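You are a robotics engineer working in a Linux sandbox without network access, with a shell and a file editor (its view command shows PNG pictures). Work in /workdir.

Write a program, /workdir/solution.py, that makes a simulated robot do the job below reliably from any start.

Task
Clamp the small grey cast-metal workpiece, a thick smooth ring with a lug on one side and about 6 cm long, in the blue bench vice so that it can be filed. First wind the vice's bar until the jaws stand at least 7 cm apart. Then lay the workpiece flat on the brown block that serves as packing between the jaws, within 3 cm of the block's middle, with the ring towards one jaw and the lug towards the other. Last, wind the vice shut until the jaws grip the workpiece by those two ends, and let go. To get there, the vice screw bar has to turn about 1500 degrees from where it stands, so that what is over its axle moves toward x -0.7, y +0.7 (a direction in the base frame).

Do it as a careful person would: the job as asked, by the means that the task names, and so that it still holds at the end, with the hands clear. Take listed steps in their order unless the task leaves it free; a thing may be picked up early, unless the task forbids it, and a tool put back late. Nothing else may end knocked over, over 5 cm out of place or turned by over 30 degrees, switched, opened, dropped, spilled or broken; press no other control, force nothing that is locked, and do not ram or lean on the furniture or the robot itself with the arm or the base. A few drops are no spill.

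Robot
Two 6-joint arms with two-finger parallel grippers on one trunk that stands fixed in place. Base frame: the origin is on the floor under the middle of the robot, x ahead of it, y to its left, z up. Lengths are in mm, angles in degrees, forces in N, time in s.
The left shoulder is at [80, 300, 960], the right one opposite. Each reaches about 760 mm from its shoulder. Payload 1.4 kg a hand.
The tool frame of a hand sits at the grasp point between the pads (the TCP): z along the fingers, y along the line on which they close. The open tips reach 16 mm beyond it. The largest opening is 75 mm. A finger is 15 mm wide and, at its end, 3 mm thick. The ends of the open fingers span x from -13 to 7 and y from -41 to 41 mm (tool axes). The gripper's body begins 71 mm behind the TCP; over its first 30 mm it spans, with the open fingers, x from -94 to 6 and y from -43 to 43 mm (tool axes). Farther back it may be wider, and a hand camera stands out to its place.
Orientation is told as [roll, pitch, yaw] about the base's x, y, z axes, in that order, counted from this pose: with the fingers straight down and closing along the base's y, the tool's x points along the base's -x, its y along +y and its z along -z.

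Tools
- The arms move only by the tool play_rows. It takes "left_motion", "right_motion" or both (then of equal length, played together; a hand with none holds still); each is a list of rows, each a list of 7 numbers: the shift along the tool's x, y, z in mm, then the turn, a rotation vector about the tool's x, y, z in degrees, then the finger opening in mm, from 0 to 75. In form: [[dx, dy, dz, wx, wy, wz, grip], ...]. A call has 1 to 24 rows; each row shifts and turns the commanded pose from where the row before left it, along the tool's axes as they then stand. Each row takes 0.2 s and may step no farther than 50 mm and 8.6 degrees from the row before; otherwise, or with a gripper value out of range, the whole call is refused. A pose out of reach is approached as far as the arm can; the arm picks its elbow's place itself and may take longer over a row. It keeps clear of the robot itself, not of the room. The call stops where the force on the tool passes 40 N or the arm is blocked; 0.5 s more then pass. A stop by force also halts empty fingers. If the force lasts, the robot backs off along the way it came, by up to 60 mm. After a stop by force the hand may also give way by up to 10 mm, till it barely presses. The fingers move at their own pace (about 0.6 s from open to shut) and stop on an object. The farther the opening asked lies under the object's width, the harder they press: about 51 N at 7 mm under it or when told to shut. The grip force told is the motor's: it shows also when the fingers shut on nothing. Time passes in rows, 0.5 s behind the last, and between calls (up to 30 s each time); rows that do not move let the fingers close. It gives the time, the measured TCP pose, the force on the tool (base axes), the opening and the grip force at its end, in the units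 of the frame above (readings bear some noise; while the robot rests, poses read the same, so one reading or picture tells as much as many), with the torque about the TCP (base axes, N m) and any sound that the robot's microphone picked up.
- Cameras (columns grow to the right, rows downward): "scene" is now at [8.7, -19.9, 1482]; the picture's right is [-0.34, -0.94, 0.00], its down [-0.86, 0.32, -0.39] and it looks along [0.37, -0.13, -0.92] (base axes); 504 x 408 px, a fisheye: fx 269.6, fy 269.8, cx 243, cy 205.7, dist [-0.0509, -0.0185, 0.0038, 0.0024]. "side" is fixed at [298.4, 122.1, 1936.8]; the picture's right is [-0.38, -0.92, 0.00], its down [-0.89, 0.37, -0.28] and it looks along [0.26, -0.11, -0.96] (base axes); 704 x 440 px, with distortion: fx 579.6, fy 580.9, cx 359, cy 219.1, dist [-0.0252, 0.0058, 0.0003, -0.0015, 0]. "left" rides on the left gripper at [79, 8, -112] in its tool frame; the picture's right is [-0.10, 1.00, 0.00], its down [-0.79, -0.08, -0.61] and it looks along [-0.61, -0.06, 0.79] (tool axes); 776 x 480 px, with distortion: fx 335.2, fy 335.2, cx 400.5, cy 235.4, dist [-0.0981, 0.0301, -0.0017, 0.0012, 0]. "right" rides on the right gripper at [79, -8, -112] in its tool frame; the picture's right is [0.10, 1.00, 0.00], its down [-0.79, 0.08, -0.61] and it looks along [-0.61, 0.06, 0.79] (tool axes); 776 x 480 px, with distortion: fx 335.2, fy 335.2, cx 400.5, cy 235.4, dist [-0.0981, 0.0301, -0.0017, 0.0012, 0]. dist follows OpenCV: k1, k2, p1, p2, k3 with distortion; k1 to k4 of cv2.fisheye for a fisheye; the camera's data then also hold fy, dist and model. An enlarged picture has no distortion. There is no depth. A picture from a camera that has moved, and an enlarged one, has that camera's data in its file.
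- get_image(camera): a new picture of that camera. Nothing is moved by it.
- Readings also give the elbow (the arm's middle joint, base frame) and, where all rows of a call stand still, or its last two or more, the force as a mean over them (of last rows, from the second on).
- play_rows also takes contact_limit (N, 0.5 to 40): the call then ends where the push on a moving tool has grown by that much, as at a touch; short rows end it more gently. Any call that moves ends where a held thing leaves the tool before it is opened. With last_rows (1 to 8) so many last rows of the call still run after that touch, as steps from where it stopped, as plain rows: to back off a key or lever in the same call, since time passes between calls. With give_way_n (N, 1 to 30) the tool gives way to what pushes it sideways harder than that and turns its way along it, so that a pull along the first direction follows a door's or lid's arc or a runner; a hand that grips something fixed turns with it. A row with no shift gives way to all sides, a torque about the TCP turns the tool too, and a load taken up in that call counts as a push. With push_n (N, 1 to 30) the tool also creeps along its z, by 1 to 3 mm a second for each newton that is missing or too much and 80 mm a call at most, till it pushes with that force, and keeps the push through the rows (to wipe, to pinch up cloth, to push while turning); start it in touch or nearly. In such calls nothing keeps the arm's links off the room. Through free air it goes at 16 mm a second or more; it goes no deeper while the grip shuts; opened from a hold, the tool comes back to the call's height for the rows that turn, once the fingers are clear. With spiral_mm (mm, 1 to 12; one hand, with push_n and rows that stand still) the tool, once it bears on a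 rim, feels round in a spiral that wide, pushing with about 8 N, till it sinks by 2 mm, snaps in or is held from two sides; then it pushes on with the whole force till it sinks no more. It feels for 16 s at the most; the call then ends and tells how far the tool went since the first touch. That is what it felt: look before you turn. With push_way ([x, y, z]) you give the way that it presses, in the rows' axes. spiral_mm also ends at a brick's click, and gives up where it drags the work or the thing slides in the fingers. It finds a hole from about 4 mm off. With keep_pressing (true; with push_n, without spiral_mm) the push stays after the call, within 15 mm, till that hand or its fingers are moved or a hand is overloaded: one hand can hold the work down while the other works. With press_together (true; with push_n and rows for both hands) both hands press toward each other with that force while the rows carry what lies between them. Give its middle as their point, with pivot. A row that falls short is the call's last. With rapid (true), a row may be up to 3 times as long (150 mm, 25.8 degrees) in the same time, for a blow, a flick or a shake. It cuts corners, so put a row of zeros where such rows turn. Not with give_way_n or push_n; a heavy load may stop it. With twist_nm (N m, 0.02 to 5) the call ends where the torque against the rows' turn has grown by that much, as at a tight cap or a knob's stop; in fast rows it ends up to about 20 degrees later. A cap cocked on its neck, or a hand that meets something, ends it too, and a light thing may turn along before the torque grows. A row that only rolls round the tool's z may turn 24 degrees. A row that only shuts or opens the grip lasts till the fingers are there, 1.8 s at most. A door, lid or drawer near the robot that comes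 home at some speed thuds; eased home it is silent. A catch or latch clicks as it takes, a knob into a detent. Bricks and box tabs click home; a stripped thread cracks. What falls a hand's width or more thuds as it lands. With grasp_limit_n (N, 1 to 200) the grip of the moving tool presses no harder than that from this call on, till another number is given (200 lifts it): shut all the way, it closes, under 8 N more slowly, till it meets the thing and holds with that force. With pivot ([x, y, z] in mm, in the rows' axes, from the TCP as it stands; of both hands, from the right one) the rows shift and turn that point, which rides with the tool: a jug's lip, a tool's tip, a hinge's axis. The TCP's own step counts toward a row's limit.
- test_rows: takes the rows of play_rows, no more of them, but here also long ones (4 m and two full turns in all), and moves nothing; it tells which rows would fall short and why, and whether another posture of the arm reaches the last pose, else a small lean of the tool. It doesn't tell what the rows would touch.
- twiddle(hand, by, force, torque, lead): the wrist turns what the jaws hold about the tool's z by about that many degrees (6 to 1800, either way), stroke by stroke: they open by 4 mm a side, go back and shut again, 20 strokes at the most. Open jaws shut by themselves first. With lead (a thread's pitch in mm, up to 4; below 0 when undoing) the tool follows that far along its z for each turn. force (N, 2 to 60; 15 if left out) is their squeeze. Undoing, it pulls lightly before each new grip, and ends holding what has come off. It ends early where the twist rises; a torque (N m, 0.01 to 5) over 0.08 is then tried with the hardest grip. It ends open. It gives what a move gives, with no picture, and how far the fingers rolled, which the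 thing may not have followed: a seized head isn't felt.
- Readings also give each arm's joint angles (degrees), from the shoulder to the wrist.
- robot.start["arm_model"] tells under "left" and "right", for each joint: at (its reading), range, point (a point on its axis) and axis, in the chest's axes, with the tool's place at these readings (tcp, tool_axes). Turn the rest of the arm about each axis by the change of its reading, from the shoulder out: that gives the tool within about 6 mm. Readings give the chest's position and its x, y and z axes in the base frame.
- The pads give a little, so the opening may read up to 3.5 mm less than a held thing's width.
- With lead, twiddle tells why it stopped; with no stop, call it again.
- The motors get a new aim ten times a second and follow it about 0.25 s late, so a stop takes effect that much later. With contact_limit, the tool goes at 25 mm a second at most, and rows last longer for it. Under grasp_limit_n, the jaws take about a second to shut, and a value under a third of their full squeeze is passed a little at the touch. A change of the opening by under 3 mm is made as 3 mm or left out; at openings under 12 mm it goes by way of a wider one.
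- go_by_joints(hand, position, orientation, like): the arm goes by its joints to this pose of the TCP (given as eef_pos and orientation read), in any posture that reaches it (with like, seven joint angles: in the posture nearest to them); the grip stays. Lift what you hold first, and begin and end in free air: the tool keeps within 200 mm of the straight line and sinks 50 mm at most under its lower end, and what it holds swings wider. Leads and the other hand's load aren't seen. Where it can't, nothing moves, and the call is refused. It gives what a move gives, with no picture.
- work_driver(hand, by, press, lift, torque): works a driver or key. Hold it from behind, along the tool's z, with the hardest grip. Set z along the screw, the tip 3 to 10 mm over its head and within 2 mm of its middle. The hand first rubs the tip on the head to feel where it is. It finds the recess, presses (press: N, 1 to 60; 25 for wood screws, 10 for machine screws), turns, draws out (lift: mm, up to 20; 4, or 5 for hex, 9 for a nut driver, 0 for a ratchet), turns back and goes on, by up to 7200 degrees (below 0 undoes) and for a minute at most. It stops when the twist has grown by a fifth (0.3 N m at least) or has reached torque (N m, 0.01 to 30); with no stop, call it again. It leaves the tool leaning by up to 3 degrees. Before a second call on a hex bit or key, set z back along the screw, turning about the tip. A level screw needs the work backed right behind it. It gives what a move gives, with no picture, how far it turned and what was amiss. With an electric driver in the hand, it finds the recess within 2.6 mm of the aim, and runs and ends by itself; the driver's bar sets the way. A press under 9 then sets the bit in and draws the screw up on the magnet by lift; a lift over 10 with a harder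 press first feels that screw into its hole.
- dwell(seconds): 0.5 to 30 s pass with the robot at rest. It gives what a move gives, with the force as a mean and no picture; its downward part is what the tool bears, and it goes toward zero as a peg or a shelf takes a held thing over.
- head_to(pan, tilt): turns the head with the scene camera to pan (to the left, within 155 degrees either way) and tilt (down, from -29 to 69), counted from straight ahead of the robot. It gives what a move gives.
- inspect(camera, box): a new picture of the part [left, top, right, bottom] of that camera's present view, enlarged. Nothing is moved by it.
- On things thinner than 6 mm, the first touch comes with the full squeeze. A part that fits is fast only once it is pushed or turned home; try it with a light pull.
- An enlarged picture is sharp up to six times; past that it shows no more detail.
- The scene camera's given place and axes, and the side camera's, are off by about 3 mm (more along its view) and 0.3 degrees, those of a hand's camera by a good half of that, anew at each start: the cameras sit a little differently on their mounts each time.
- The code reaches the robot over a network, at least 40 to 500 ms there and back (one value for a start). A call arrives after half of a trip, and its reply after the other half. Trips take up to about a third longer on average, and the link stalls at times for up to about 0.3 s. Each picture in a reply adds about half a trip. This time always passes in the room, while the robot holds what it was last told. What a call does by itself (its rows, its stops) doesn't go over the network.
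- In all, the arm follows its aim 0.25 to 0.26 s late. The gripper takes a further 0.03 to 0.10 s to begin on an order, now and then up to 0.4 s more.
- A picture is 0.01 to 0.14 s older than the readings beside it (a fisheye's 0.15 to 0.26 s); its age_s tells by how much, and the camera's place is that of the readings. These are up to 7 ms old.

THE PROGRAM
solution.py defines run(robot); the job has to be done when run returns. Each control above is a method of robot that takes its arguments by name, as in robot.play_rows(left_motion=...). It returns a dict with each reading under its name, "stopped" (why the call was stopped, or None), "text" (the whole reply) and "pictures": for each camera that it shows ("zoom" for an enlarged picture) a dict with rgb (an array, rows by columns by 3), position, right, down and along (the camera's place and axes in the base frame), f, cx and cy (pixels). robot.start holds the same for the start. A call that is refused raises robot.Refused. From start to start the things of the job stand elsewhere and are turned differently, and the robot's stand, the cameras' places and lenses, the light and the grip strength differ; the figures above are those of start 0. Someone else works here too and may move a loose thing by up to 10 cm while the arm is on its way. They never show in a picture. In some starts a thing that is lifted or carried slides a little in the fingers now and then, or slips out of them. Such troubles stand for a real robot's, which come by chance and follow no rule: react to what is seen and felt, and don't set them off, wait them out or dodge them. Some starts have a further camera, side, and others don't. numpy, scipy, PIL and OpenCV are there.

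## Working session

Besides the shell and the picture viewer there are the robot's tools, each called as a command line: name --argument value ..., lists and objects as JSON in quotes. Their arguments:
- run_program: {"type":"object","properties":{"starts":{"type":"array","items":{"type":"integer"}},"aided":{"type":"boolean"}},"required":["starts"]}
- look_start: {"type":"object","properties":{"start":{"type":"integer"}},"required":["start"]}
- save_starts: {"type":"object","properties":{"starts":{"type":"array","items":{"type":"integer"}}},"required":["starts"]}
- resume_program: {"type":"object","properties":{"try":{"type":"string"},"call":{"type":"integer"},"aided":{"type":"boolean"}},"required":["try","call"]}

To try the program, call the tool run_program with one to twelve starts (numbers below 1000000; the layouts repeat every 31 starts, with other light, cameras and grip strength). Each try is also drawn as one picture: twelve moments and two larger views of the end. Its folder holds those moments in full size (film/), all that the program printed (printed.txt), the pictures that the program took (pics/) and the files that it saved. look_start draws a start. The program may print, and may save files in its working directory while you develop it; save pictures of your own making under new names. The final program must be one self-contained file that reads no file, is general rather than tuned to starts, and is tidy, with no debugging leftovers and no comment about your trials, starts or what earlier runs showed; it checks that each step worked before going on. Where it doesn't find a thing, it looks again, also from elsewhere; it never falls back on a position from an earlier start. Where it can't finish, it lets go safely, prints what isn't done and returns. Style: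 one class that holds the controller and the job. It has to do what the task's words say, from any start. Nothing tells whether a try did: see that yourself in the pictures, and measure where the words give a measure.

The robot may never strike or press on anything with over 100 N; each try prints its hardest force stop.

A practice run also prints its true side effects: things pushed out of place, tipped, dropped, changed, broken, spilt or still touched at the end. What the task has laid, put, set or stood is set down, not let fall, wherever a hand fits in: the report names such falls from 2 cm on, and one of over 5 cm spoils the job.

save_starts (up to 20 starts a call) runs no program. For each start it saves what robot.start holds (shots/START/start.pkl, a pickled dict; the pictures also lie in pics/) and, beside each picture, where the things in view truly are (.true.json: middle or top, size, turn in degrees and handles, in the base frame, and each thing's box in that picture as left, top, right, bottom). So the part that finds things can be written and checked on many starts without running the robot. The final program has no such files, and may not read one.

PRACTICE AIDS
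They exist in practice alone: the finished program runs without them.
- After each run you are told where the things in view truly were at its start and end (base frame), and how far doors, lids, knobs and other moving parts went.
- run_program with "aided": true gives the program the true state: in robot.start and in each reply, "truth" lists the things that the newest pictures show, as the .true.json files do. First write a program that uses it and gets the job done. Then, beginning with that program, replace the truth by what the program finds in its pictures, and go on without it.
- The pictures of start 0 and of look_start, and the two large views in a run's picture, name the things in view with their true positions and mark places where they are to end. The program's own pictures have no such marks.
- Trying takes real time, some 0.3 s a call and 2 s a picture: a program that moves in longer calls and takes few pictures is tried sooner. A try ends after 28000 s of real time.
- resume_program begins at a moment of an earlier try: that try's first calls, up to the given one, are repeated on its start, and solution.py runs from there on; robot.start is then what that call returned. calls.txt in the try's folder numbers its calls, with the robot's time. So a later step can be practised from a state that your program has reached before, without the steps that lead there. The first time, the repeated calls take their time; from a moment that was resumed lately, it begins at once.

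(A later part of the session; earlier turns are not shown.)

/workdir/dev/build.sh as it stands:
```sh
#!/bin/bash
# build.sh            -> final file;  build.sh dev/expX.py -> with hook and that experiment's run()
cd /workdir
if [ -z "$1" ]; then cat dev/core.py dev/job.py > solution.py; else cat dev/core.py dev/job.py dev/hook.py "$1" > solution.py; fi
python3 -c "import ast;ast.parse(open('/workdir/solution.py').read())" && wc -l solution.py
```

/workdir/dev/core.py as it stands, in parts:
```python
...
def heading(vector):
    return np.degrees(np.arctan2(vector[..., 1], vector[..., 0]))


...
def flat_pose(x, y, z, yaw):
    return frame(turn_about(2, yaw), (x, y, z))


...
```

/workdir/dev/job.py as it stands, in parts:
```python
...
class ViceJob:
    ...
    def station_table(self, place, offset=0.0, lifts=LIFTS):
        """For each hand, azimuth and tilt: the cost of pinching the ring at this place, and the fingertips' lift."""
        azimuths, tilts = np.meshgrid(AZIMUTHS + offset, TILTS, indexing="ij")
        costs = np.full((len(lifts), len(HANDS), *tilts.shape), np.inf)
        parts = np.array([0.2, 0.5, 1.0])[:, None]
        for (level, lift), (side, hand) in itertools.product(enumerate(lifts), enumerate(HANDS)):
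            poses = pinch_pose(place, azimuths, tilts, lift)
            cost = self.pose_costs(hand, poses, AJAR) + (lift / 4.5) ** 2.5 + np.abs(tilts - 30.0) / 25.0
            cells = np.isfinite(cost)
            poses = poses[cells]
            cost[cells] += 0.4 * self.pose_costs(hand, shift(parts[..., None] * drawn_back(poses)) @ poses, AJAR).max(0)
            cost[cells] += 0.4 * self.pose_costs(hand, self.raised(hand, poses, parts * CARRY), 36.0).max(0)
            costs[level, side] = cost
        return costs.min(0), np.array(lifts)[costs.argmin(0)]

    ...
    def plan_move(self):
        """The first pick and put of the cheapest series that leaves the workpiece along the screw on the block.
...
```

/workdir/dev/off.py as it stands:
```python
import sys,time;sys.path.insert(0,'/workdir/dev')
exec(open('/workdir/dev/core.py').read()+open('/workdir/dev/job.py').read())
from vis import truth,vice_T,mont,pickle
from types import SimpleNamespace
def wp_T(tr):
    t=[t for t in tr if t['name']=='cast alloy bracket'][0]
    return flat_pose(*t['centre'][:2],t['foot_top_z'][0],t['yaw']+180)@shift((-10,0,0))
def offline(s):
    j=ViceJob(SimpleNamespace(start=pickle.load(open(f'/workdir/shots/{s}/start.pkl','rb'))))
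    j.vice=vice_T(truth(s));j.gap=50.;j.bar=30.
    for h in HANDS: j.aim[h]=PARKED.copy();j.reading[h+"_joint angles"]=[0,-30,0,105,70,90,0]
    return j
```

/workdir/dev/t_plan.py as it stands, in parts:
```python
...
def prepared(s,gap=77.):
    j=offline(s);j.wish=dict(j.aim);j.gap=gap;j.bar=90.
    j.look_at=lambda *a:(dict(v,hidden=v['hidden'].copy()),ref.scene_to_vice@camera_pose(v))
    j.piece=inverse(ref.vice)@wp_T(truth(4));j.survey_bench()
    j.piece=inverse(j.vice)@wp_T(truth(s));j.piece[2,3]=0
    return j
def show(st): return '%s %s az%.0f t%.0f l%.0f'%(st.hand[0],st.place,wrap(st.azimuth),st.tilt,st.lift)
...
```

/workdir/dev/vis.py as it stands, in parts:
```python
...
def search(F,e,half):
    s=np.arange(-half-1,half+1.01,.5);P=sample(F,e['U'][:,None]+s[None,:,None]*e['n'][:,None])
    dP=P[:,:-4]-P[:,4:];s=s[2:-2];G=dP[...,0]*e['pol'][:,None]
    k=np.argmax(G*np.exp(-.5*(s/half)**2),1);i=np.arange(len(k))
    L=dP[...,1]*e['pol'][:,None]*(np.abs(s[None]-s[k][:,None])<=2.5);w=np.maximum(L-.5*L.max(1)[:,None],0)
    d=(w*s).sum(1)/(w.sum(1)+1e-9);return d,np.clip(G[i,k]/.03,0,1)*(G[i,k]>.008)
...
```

View /workdir/v/s204.png

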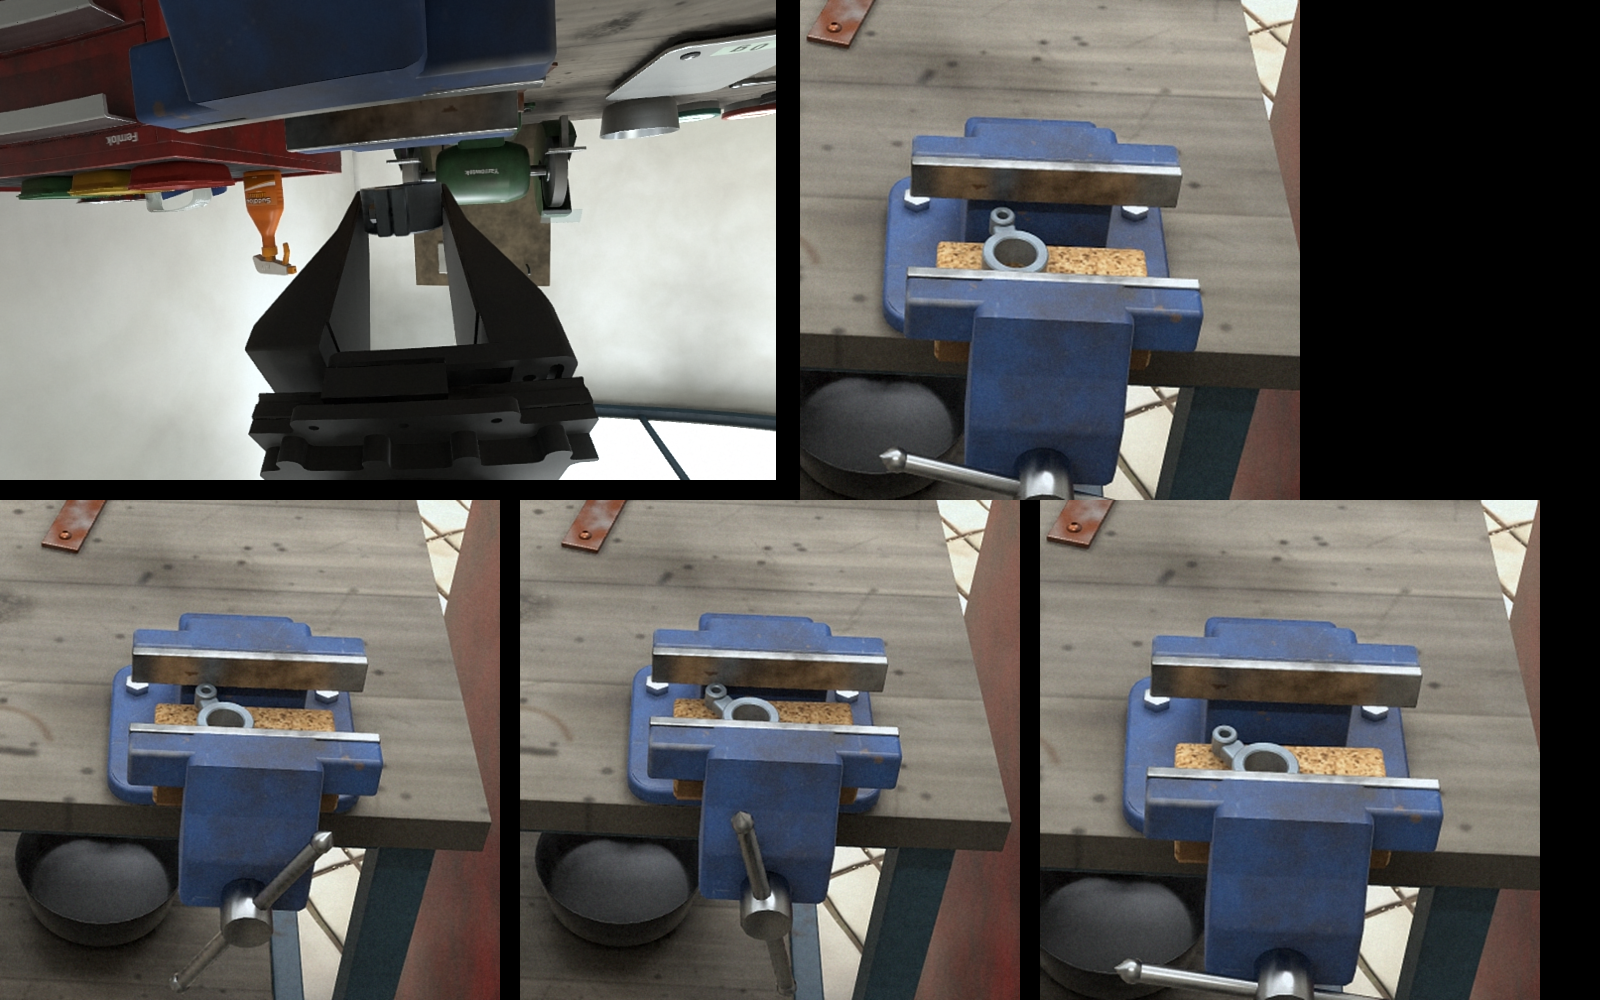

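```bash
cd /workdir; cat > dev/t_put.py <<'E'
import glob,re,sys
for f in sorted(glob.glob('/workdir/runs/0[12]*/trace.txt')):
    if int(f.split('/')[3][:3])<int(sys.argv[1]): continue
    L=[l.strip() for l in open(f) if re.search('plan_move|approach|put_down|find_workpiece|pick_up',l)]
    for i,l in enumerate(L):
        if 'put_down' in l and ' 92. ' in l.split('true')[0]:
            plan=[x for x in L[:i] if 'plan_move' in x]
            if not plan: continue
            plan=plan[-1]
            st=re.findall(r'(\w) \[[^\]]*\] az(-?\d+) t(\d+) l(\d+)',plan)
            num=lambda s:[float(x) for x in re.findall(r'-?\d+\.\d*',s)]
            ap=num(L[i-1].split('approach:')[1])[:9]
            put=num(l.split('put_down:')[1])[:4]
            nxt=[x for x in L[i:] if 'find_workpiece' in x]
            if not nxt: continue
            fw=num(nxt[0].split('find_workpiece:')[1])
            w=lambda a:(a+180)%360-180
            tr = '%5.1f'%w(fw[8]-put[3]) if len(fw)>8 else '     '
            print(f.split('/')[3][:12].ljust(13),'L%2d'%(int(f.split('start')[1].split('/')[0].split('_')[0])%31),' '.join('%s az%4s t%s l%2s'%s for s in st),'yaw%4.0f'%put[3],'miss %4.1f %4.1f %4.1f pz %4.1f'%(*ap[:3],ap[8]),'| err %5.1f %5.1f yaw %5.1f'%(fw[0]-put[0],fw[1]-put[1],w(fw[3]-put[3])),tr)
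E
python3 dev/t_put.py 15
```

```text
016_start0    L 0 r az  13 t69 l 4 r az -10 t57 l 9 yaw 180 miss  1.1 -0.5  3.4 pz -1.0 | err   0.0  -0.3 yaw   0.1  -0.8
016_start10   L10 r az   8 t69 l 4 r az   0 t57 l 9 yaw 180 miss  1.7  0.8 -3.5 pz -0.4 | err  -5.7   8.5 yaw 137.1   1.2
016_start10   L10 r az  -3 t38 l 4 r az  20 t38 l 4 yaw-180 miss  0.1 -0.4 -2.6 pz -0.7 | err   1.6   1.9 yaw  25.1  25.0
016_start10   L10 r az  15 t45 l 4 r az -10 t45 l 4 yaw-180 miss -0.6  0.7  0.0 pz -1.6 | err   0.0   2.7 yaw  11.1   0.9
016_start10   L10 r az  21 t38 l 4 r az  10 t38 l 4 yaw 180 miss  0.1  0.1 -0.0 pz -0.7 | err   0.1   2.1 yaw   9.1  -9.8
016_start11   L11 r az  -0 t57 l 4 r az   0 t45 l 4 yaw  -0 miss -0.1 -0.8 -0.8 pz -0.4 | err  -2.4  -1.7 yaw  -0.8  -0.9
016_start12   L12 r az   6 t45 l 4 r az -20 t38 l 4 yaw-180 miss -1.5 -0.4 -1.9 pz -0.9 | err  -0.5  -0.7 yaw -168.4  -1.1
016_start12   L12 r az  12 t30 l 4 r az   0 t30 l 4 yaw  12 miss -0.6 -0.4  0.9 pz -0.5 | err  -1.5  -1.7 yaw  23.9 167.2
016_start12   L12 r az  36 t30 l 4 r az   0 t30 l 4 yaw  -0 miss  6.1  1.6 -3.2 pz -4.7 | err   0.0  -7.8 yaw -48.9 142.1
016_start12   L12 r az -29 t30 l 4 r az  20 t30 l 4 yaw -49 miss  0.9  0.1  3.5 pz -2.9 | err   0.6   0.9 yaw -175.1 -172.8
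016_start12   L12 r az -14 t30 l 4 r az  30 t30 l 4 yaw-180 miss  0.2 -0.4 -0.6 pz -0.8 | err   0.3  -1.8 yaw   5.9   2.8
016_start3    L 3 r az  10 t51 l 4 r az   0 t38 l 4 yaw  -0 miss -0.8 -0.1 -0.3 pz -1.0 | err   0.7  -0.9 yaw  -2.6  -3.0
016_start7    L 7 r az  -4 t63 l 4 r az   0 t51 l 9 yaw   0 miss -0.6 -0.1  0.0 pz -1.1 | err  -2.6   7.2 yaw  -3.5  -4.1
016_start8    L 8 l az  28 t51 l 4 l az -40 t51 l 9 yaw 180 miss -0.0 -1.3 -0.4 pz -1.1 | err   2.3   1.1 yaw  -0.5  -1.8
016_start9    L 9 l az   3 t51 l 4 l az -30 t51 l 9 yaw 180 miss -1.0 -0.0 -2.0 pz -0.8 | err   1.4   1.8 yaw -158.7  -0.7
016_start9    L 9 r az  21 t38 l 4 r az   0 t38 l 4 yaw  21 miss  0.9 -0.1  4.3 pz -1.6 | err  -2.8  -3.0 yaw  -7.8 153.0
016_start9    L 9 r az  13 t38 l 4 r az   0 t38 l 4 yaw  -0 miss 12.3  3.8 -2.4 pz -3.4 | err  -1.8  -5.4 yaw 156.0 157.5
016_start9    L 9 r az   6 t38 l 4 r az  30 t38 l 4 yaw 180 miss -1.0 -0.7 -0.9 pz -0.9 | err   1.6  -0.9 yaw -157.3   0.1
016_start9    L 9 r az  23 t38 l 4 r az   0 t38 l 4 yaw  23 miss  0.2 -0.3  2.9 pz -1.1 | err   0.6  -1.8 yaw 172.9 153.1
016_start9    L 9 r az  16 t45 l 4 r az   0 t45 l 4 yaw 180 miss  0.2 -1.2 -1.9 pz -1.3 | err   1.9   0.8 yaw -20.9 -20.7
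016_start9    L 9 r az -11 t45 l 4 r az  10 t45 l 4 yaw-180 miss  0.1  0.8  0.2 pz -0.4 | err   2.0  -1.1 yaw  -0.2  -0.2
017_start17   L17 r az   5 t69 l 4 r az   0 t63 l 9 yaw-180 miss -0.5 -0.1  3.5 pz -1.4 | err  -3.6  -2.1 yaw -11.9  -9.0
018_start21   L21 r az  -9 t51 l 4 r az   0 t38 l 4 yaw   0 miss -1.8 -0.0 -1.1 pz -0.4 | err  -2.1  -0.5 yaw   0.6   0.0
018_start23   L23 l az  22 t45 l 4 l az   0 t45 l 4 yaw  -0 miss  0.5 -0.5  5.6 pz -1.6 | err   1.7  -1.8 yaw -177.3   1.0
018_start4    L 4 l az   9 t45 l 4 l az -40 t45 l 4 yaw 180 miss -0.1 -0.2  4.4 pz -0.7 | err   2.0  -2.8 yaw  -4.0  -3.8
018_start5    L 5 l az   7 t57 l 4 l az -10 t57 l 9 yaw 180 miss -0.0 -0.6  2.6 pz -0.5 | err  -0.5  -1.8 yaw  -2.5  -2.8
019_start14   L14 l az -38 t50 l 4 l az -10 t50 l 4 yaw 180 miss -0.5 -1.5  2.4 pz -1.4 | err   0.5   0.7 yaw  -0.2   0.1
019_start15   L15 l az  21 t30 l 4 l az -30 t30 l 4 yaw 180 miss -0.2 -0.4 -2.0 pz  0.1 | err   2.4  -2.7 yaw  -5.6  -4.9
019_start17   L17 r az -10 t69 l 4 r az -10 t66 l14 yaw 180 miss -0.3 -0.4 -1.3 pz -0.7 | err  -7.3 -17.0 yaw -11.2  -8.0
019_start18   L18 l az  -8 t63 l 4 l az -10 t55 l14 yaw  -0 miss  0.4 -3.1  6.1 pz -1.1 | err   2.4  -2.5 yaw  12.2  11.1
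019_start18   L18 r az  12 t45 l 9 r az   0 t45 l 4 yaw   0 miss -0.1  0.4 -2.3 pz -0.9 | err  -7.1  -0.3 yaw   0.2   0.0
019_start19   L19 l az -39 t30 l 4 l az -20 t30 l 4 yaw-180 miss  1.0  0.7 -0.6 pz -0.6 | err  -1.0   0.1 yaw  -0.7   0.7
019_start20   L20 r az  23 t50 l 4 r az -40 t50 l 9 yaw 180 miss -0.2  0.3  0.3 pz -0.7 | err   2.0  -3.9 yaw  -6.6  -7.0
019_start22   L22 l az -48 t50 l 4 l az -10 t50 l 4 yaw-180 miss  0.4 -1.1  1.5 pz -0.5 | err   0.7  -1.4 yaw  -0.5  -0.2
019_start24   L24 r az -17 t69 l 4 r az   0 t66 l14 yaw 180 miss -0.6 -0.7  4.7 pz -0.9 | err  -0.9   2.9 yaw  -1.9   1.2
019_start25   L25 l az -35 t50 l 4 l az -10 t50 l14 yaw   0 miss  0.9  1.0 -0.2 pz -1.2 | err  -3.1   0.4 yaw  -1.6  -2.2
019_start26   L26 l az -30 t55 l 4 l az -10 t55 l14 yaw   0 miss  0.4  0.5  4.0 pz -1.2 | err   3.7   3.6 yaw  11.9  10.8
019_start26   L26 r az   2 t38 l 4 r az -10 t38 l 9 yaw  -0 miss -0.2 -0.4 -3.7 pz -0.2 | err  -0.1   0.2 yaw  -1.5  -2.8
019_start27   L27 r az   3 t66 l 4 r az   0 t55 l 4 yaw 180 miss  0.3  0.5 -5.0 pz -0.5 | err  -5.4  -2.9 yaw  -1.7  -1.0
021_start13   L13 l az  38 t30 l 4 l az -20 t30 l 4 yaw 180 miss  0.3  0.1  2.9 pz -1.8 | err   4.1  -1.3 yaw   0.7   1.1
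021_start14   L14 l az -37 t50 l 4 l az -10 t50 l 4 yaw 180 miss -0.4 -0.0  0.2 pz -1.0 | err  -1.2  -0.1 yaw   0.9   1.0
021_start16   L16 r az -18 t59 l 4 r az  10 t50 l 4 yaw 180 miss -1.1  0.6 -0.7 pz -0.4 | err  -2.7  -2.1 yaw  -4.2  -4.0
021_start20   L20 r az  33 t50 l 4 r az -30 t45 l 4 yaw 180 miss  0.5 -0.4 -0.7 pz -0.8 | err  -0.2  -0.9 yaw  -2.2  -1.0
021_start28   L28 l az  14 t45 l 4 l az   0 t38 l 4 yaw   0 miss -1.1 -0.0 -0.9 pz -1.1 | err  -0.7   1.0 yaw   1.0   0.9
021_start30   L30 r az   1 t50 l 4 r az  30 t38 l 4 yaw-180 miss -1.2  0.3  0.1 pz -0.7 | err   0.8  -4.5 yaw  -2.8  -2.1
022_start109  L16 r az -10 t63 l 4 r az  10 t50 l 4 yaw-180 miss -0.5 -0.4 -1.3 pz -1.2 | err  -3.2  -4.3 yaw   0.8   1.8
022_start110  L17 r az -11 t69 l 4 r az -10 t66 l14 yaw 180 miss -0.1  0.1  1.4 pz -0.7 | err  -3.4 -13.8 yaw  -5.9  -3.8
022_start113  L20 r az  33 t50 l 4 r az -30 t45 l 4 yaw 180 miss -0.4 -1.0  3.9 pz -1.4 | err  -2.0   2.5 yaw  -2.5  -0.9
022_start114  L21 r az  13 t50 l 4 r az   0 t50 l 4 yaw 180 miss  0.1 -1.4 -1.0 pz -0.5 | err  -2.3   2.9 yaw   0.2   0.3
022_start116  L23 l az  23 t45 l 4 l az   0 t45 l 4 yaw  -0 miss -1.3 -0.6  1.3 pz -0.7 | err   0.1  -0.5 yaw   2.1   1.4
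022_start118  L25 l az -34 t50 l 4 l az -10 t50 l14 yaw  -0 miss  0.3 -0.5  1.7 pz -1.0 | err  -3.1  -3.7 yaw   1.2   0.1
022_start122  L29 l az  -9 t55 l 4 l az   0 t50 l 9 yaw  -0 miss -1.0 -0.0  3.9 pz -1.3 | err  -0.2   0.0 yaw   0.5   0.1
022_start16   L16 r az -11 t63 l 4 r az  10 t50 l 4 yaw-180 miss  0.1  0.9  1.0 pz -1.1 | err  -1.3  -6.5 yaw  -3.8  -3.1
022_start97   L 4 l az  17 t50 l 4 l az -30 t50 l 9 yaw 180 miss -0.3  0.2 -1.2 pz -0.8 | err   1.1  -1.0 yaw  -2.7  -3.0
024_start128  L 4 l az  16 t50 l 4 l az -30 t50 l 9 yaw 180 miss -0.0 -0.4  3.9 pz -1.5 | err   1.5  -4.8 yaw  -1.0  -1.0
024_start129  L 5 l az  34 t59 l 4 l az -30 t55 l 9 yaw 180 miss -0.4 -1.5  1.4 pz -1.2 | err   2.6   0.9 yaw  -0.5  -0.7
024_start35   L 4 l az  15 t55 l 4 l az -30 t50 l 9 yaw-180 miss -1.1  0.6 -0.8 pz -0.5 | err   0.5   6.4 yaw   0.9   1.0
024_start36   L 5 l az  19 t55 l 4 l az -30 t55 l 9 yaw 180 miss  1.0 -1.8  3.1 pz -1.4 | err   3.5  -2.5 yaw  -3.6  -3.7
024_start66   L 4 l az  23 t55 l 4 l az -40 t45 l 4 yaw 180 miss  1.4 -0.2  1.7 pz -0.9 | err  -1.4  -1.3 yaw   1.2   1.1
024_start67   L 5 l az   4 t66 l 4 l az -40 t55 l14 yaw 180 miss  0.9 -1.4 -3.4 pz -0.2 | err  -0.2   2.7 yaw   0.2   0.2
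024_start98   L 5 l az  -6 t59 l 4 l az -10 t59 l 9 yaw-180 miss  0.6 -0.2 -1.8 pz -0.7 | err  -0.2  -1.4 yaw  -1.0  -0.2
027_start200  L14 l az -37 t50 l 4 l az -10 t50 l 4 yaw-180 miss  0.0  0.0  4.7 pz -2.4 | err  -0.2  -2.1 yaw  -0.6      
027_start201  L15 l az  21 t30 l 4 l az -30 t30 l 4 yaw-180 miss -1.1  0.4 -0.1 pz -0.7 | err   5.1  -1.9 yaw  -2.0      
027_start202  L16 r az  -6 t59 l 4 r az  10 t50 l 4 yaw 180 miss -0.2 -0.1 -0.2 pz -0.1 | err  -1.8  -5.0 yaw  -9.2      
027_start203  L17 r az -12 t69 l 4 r az -10 t66 l14 yaw-180 miss -0.5  0.4 -3.3 pz -0.4 | err   0.1  -7.2 yaw  -5.4      
027_start204  L18 l az  -8 t63 l 4 l az -10 t55 l14 yaw   0 miss  0.1  0.6  7.7 pz -0.3 | err   0.6   1.3 yaw   9.6      
027_start205  L19 l az -39 t30 l 4 l az -20 t30 l 4 yaw 180 miss  1.3  0.4  4.8 pz -2.5 | err   0.9   0.7 yaw   5.3      
027_start206  L20 r az  22 t45 l 4 r az -40 t50 l 9 yaw 180 miss  0.1 -0.9  0.6 pz -1.1 | err   0.0  -0.7 yaw  -3.5      
027_start207  L21 r az   0 t50 l 4 r az   0 t38 l 4 yaw   0 miss  0.3  0.1 -0.3 pz -1.1 | err  -0.6  -2.1 yaw   0.1      
027_start252  L 4 l az  17 t50 l 4 l az -30 t50 l 9 yaw 180 miss -0.3 -1.4  2.8 pz -1.2 | err   2.1  -1.4 yaw  -1.8      
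027_start253  L 5 l az  33 t59 l 4 l az -30 t55 l 9 yaw 180 miss -0.6 -0.5  0.6 pz -1.3 | err   1.5  -0.5 yaw   0.5      
027_start284  L 5 l az  25 t55 l 4 l az -40 t55 l14 yaw 180 miss -0.3  0.4  0.9 pz -0.7 | err   4.1   4.7 yaw  -7.3      
027_start315  L 5 l az  27 t55 l 4 l az -40 t55 l14 yaw 180 miss -0.4 -1.5 -0.4 pz -0.9 | err   3.4  -5.1 yaw  -8.3      
```

```bash
cd /workdir; python3 - <<'E'
import json,glob
f=sorted(glob.glob('shots/18/pics/*scene*.true.json')+glob.glob('shots/18/*scene*.true.json'))
print(f)
d=json.load(open(f[0]))
for t in (d if isinstance(d,list) else d.get('things',d)):
    if any(k in t['name'] for k in ('vice','bracket','block')): print(t)
E
cat dev/t_plan.py
```

```text
['shots/18/pics/000_scene.true.json']
{'name': 'vice screw bar', 'centre': [525.0, -70.0, 914.0], 'handles': [[523.0, -70.0, 914.0]], 'moves': 'turns', 'axis': [-1.0, 0.0, 0.0], 'pivot': [541.0, -70.0, 914.0], 'now': 3000.0, 'shut_open': [0.0, 200.0], 'box': [301, 152, 321, 191]}
{'name': 'cast alloy bracket', 'centre': [751.0, 131.0, 877.0], 'size': [62.0, 34.0, 18.0], 'yaw': -178.0, 'tilt': 0, 'foot_top_z': [868.0, 886.0], 'box': [251, 115, 262, 128]}
{'name': 'sanding block', 'centre': [622.0, -70.0, 945.0], 'size': [110.0, 62.0, 30.0], 'yaw': -90.0, 'tilt': 0, 'foot_top_z': [930.0, 960.0], 'box': [296, 129, 335, 156]}
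{'name': 'vice jaw', 'centre': [600.0, -70.0, 938.0], 'moves': 'slides', 'axis': [-1.0, 0.0, 0.0], 'now': 50.0, 'shut_open': [0.0, 80.0], 'box': [291, 131, 344, 174]}
from off import *
np.set_printoptions(precision=0,suppress=True,linewidth=200)
L=pickle.load(open('/workdir/runs/008_start4/log.pkl','rb'));e=L[-1]
ref=offline(4);vars(ref).update({k:v for k,v in e['state'].items() if k in('vice','scene_to_vice','gap','bar')})
v=view_of(e['reply']['pictures']['zoom'])
def prepared(s,gap=77.):
    j=offline(s);j.wish=dict(j.aim);j.gap=gap;j.bar=90.
    j.look_at=lambda *a:(dict(v,hidden=v['hidden'].copy()),ref.scene_to_vice@camera_pose(v))
    j.piece=inverse(ref.vice)@wp_T(truth(4));j.survey_bench()
    j.piece=inverse(j.vice)@wp_T(truth(s));j.piece[2,3]=0
    return j
def show(st): return '%s %s az%.0f t%.0f l%.0f'%(st.hand[0],st.place,wrap(st.azimuth),st.tilt,st.lift)
if __name__=='__main__':
  for s in [int(a) for a in sys.argv[1:]] or range(31):
    j=prepared(s);t=time.time();out=[]
    print(s,'yaw %.0f'%heading(j.piece[:3,0]),end=' ')
    for k in range(5):
        pick,put,yaw,cost,st=j.plan_move()
        if k==0: print('best stage',j.stages[st.argmin()],st.min().round(),'%.1fs'%(time.time()-t))
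        if not np.isfinite(cost):
            print('    none')
            if k: break
            j.piece=flat_pose(*j.stages[st.argmin()],heading(j.piece[:3,0]));continue
        print('    %.0f:'%cost,show(pick),'->',show(put),'yaw',yaw)
        j.piece=flat_pose(*put.place,yaw)
        if put.place[2] and yaw%180==0: break
```

```bash
cd /workdir/dev; export OMP_NUM_THREADS=1; nproc; cat > t_re.py <<'E'
from t_plan import *
from multiprocessing import Pool
def one(s):
    j=prepared(s)
    for k in range(5):
        pick,put,yaw,cost,st=j.plan_move()
        if not np.isfinite(cost):
            j.piece=flat_pose(*j.stages[st.argmin()],heading(j.piece[:3,0]));continue
        j.piece=flat_pose(*put.place,yaw)
        if put.place[2] and yaw%180==0: break
    out='L%2d %s yaw %3.0f |'%(s,show(put),yaw)
    j.stages=j.stages[:4]
    sense=1 if yaw==0 else -1
    for dx,e in ((0,9),(0,-9),(-8,17),(-8,-17),(-8,35),(-8,-35)):
        j.piece=flat_pose(*(put.place+(dx,0,0)),yaw+e)
        p,q,y,c,st=j.plan_move()
        out+=' %4.0f'%c+('%s%.0f'%(p.hand[0],p.lift) if np.isfinite(c) else '  ')
    return out
with Pool(4) as p:
    for o in p.imap(one,range(31)): print(o,flush=True)
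E
timeout 560 python3 t_re.py
```

```text
1
L 0 r [-28.   0.  92.] az-10 t59 l9 yaw 180 |   31r4   31r4   39r4   41r9   48r9   60r9
L 1 l [-48.  14.  92.] az0 t45 l4 yaw   0 |   22r4   23r4   47r4   29r4   55r4   48r4
L 2 l [-28.   0.  92.] az10 t50 l4 yaw 180 |   19l4   19l4   19l4   19l4   20l4   20l4
L 3 r [-48.   0.  92.] az-10 t45 l9 yaw   0 |   21r4   21r4   31r4   29r4   52r4   46r4
L 4 l [-28.   0.  92.] az-30 t50 l9 yaw 180 |   20r4   20r4   21r4   20r4   25r4   22r4
L 5 l [-28.  14.  92.] az-30 t55 l9 yaw 180 |   21r4   21r4   25r4   24r4   33r9   30r4
L 6 r [-48.   0.  92.] az0 t45 l4 yaw   0 |   24r9   24r9   48r4   31r4   60r4   54r4
L 7 r [-48.  14.  92.] az0 t50 l9 yaw   0 |   58r9   60r9  inf    inf    inf    inf  
L 8 l [-48.  14.  92.] az0 t50 l9 yaw   0 |   24r9   25r4   61r9   49r9  inf    inf  
L 9 l [-28.   0.  92.] az-30 t50 l9 yaw 180 |   20r4   20r4   21r4   20r4   25r4   22r4
L10 r [-28.   0.  92.] az10 t50 l4 yaw 180 |   19r4   19r4   19r4   19r4   23r4   20r4
L11 l [-48.  14.  92.] az0 t50 l9 yaw   0 |   24r9   25r4   61r9   49r9  inf    inf  
L12 r [-28.   0.  92.] az-20 t38 l4 yaw 180 |   18r4   18r4   19r4   19r4   19r4   19r4
L13 l [-28.   0.  92.] az-20 t30 l4 yaw 180 |   19l4   19l4   19l4   19l4   20l4   21l4
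L14 l [-28.   0.  92.] az-10 t50 l4 yaw 180 |   19r4   19r4   19r4   19r4   22r4   20r4
L15 l [-28.   0.  92.] az-40 t45 l4 yaw 180 |   19l4   19l4   19l4   20l4   21l4   23l4
L16 r [-28.   0.  92.] az30 t45 l4 yaw 180 |   19r4   19r4   19r4   19r4   20r4   20r4
L17 r [-28.  14.  92.] az0 t63 l9 yaw 180 |   53r9   54r9  inf    inf    inf    inf  
L18 l [-48.  14.  92.] az-10 t55 l14 yaw   0 |   34r9   35r4  inf    inf    inf    inf  
L19 l [-28.   0.  92.] az-20 t30 l4 yaw 180 |   19l4   19l4   19l4   20l4   21l4   23l4
L20 r [-28.   0.  92.] az-30 t45 l4 yaw 180 |   19r4   19r4   19r4   19r4   20r4   20r4
L21 r [-28. -14.  92.] az-40 t50 l9 yaw 180 |   19r4   19r4   19r4   19r4   20r4   20r4
L22 l [-28.  14.  92.] az-10 t50 l4 yaw 180 |   19r4   19r4   19r4   19r4   20r4   20r4
L23 l [-48.   0.  92.] az0 t45 l4 yaw   0 |   31r9   33r4  inf    inf    inf    inf  
L24 r [-28.  14.  92.] az0 t63 l9 yaw 180 |   53r9   54r9  inf    inf    inf    inf  
L25 l [-48.  14.  92.] az0 t50 l9 yaw   0 |   24r9   25r4   61r9   49r9  inf    inf  
L26 l [-48.  14.  92.] az-10 t55 l14 yaw   0 |   24r9   24r9   51r9   33r4   61r4   64r4
L27 l [-28.  14.  92.] az-30 t63 l14 yaw 180 |   20r4   20r4   23r4   22r4   30r4   25r4
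L28 r [-48. -14.  92.] az30 t30 l14 yaw   0 |   23l4   23l4   35l4   32l4   56l4   56l4
L29 l [-48.  14.  92.] az0 t50 l9 yaw   0 |   24r9   25r4   61r9   49r9  inf    inf  
L30 r [-28.   0.  92.] az30 t45 l4 yaw 180 |   19r4   19r4   19r4   19r4   20r4   20r4
```

```bash
cd /workdir/dev; export OMP_NUM_THREADS=1; cat off.py | head -30; cp job.py /tmp/job_before_relay.py; sed -i 's|(lift / 4.5) \*\* 2.5 + np.abs|(lift / 4.2) ** 3 + np.abs|' job.py; grep -n "lift / 4" job.py; ./build.sh >/dev/null 2>&1; timeout 500 python3 t_plan.py 5 7 8 17 18 24 25 26 27 28 2>&1 | cut -c1-150
```

```text
import sys,time;sys.path.insert(0,'/workdir/dev')
exec(open('/workdir/dev/core.py').read()+open('/workdir/dev/job.py').read())
from vis import truth,vice_T,mont,pickle
from types import SimpleNamespace
def wp_T(tr):
    t=[t for t in tr if t['name']=='cast alloy bracket'][0]
    return flat_pose(*t['centre'][:2],t['foot_top_z'][0],t['yaw']+180)@shift((-10,0,0))
def offline(s):
    j=ViceJob(SimpleNamespace(start=pickle.load(open(f'/workdir/shots/{s}/start.pkl','rb'))))
    j.vice=vice_T(truth(s));j.gap=50.;j.bar=30.
    for h in HANDS: j.aim[h]=PARKED.copy();j.reading[h+"_joint angles"]=[0,-30,0,105,70,90,0]
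    return j
561:            cost = self.pose_costs(hand, poses, AJAR) + (lift / 4.2) ** 3 + np.abs(tilts - 30.0) / 25.0
5 yaw -118 best stage [ 26. 200.   0.] 58.0 1.1s
    none
    46: l [ 26. 200.   0.] az32 t55 l4 -> l [-28.  14.  92.] az-30 t55 l9 yaw 180.0
7 yaw 11 best stage [ 46. 188.   0.] 48.0 1.4s
    68: l [148.  83.   0.] az-29 t50 l4 -> l [ 46. 188.   0.] az-40 t50 l4 yaw 0.0
    43: r [ 46. 188.   0.] az0 t63 l4 -> r [-48.  14.  92.] az0 t50 l9 yaw 0.0
8 yaw -91 best stage [ 56. 198.   0.] 50.0 1.4s
    66: l [106. 199.   0.] az-41 t55 l4 -> l [ 56. 198.   0.] az-60 t50 l4 yaw 250.0
    35: l [ 56. 198.   0.] az30 t55 l4 -> l [-28.  14.  92.] az-40 t45 l4 yaw 180.0
17 yaw 128 best stage [108. 232.   0.] 61.0 1.3s
    none
    61: l [108. 232.   0.] az-72 t45 l4 -> l [ 56. 158.   0.] az-30 t45 l4 yaw 170.0
    43: r [ 56. 158.   0.] az-10 t69 l4 -> r [-28.  14.  92.] az0 t63 l9 yaw 180.0
18 yaw 2 best stage [ 54. 172.   0.] 67.0 1.2s
    68: l [ 94. 201.   0.] az-8 t59 l4 -> l [-48.  14.  92.] az-10 t55 l14 yaw 0.0
24 yaw -157 best stage [ 24. 204.   0.] 56.0 1.3s
    67: l [113. 131.   0.] az-17 t63 l4 -> l [ 56. 158.   0.] az-40 t63 l4 yaw 180.0
    44: r [ 56. 158.   0.] az0 t69 l4 -> r [-28.  14.  92.] az0 t63 l9 yaw 180.0
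25 yaw -24 best stage [ 66. 160.   0.] 39.0 1.4s
    49: l [143. 218.   0.] az-24 t55 l4 -> l [-48.  14.  92.] az0 t50 l9 yaw 0.0
26 yaw -20 best stage [ 44. 134.   0.] 44.0 1.4s
    49: l [114. 249.   0.] az-30 t55 l4 -> l [ 54. 172.   0.] az10 t55 l4 yaw 20.0
    27: r [ 54. 172.   0.] az20 t55 l4 -> r [-48.   0.  92.] az0 t45 l4 yaw 0.0
27 yaw -143 best stage [ 22. 204.   0.] 41.0 1.1s
    52: l [ 56. 151.   0.] az7 t69 l4 -> l [ 38. 156.   0.] az-20 t69 l4 yaw 190.0
    28: r [ 38. 156.   0.] az10 t66 l4 -> r [-28.   0.  92.] az0 t55 l4 yaw 180.0
28 yaw 45 best stage [ 46. 180.   0.] 37.0 1.4s
    82: r [145. 132.   0.] az95 t50 l4 -> r [110. 140.   0.] az100 t50 l4 yaw 50.0
    53: l [110. 140.   0.] az0 t59 l4 -> l [ 58. 160.   0.] az-30 t66 l4 yaw 20.0
    23: l [ 58. 160.   0.] az20 t45 l4 -> l [-48.   0.  92.] az0 t38 l4 yaw 0.0
```

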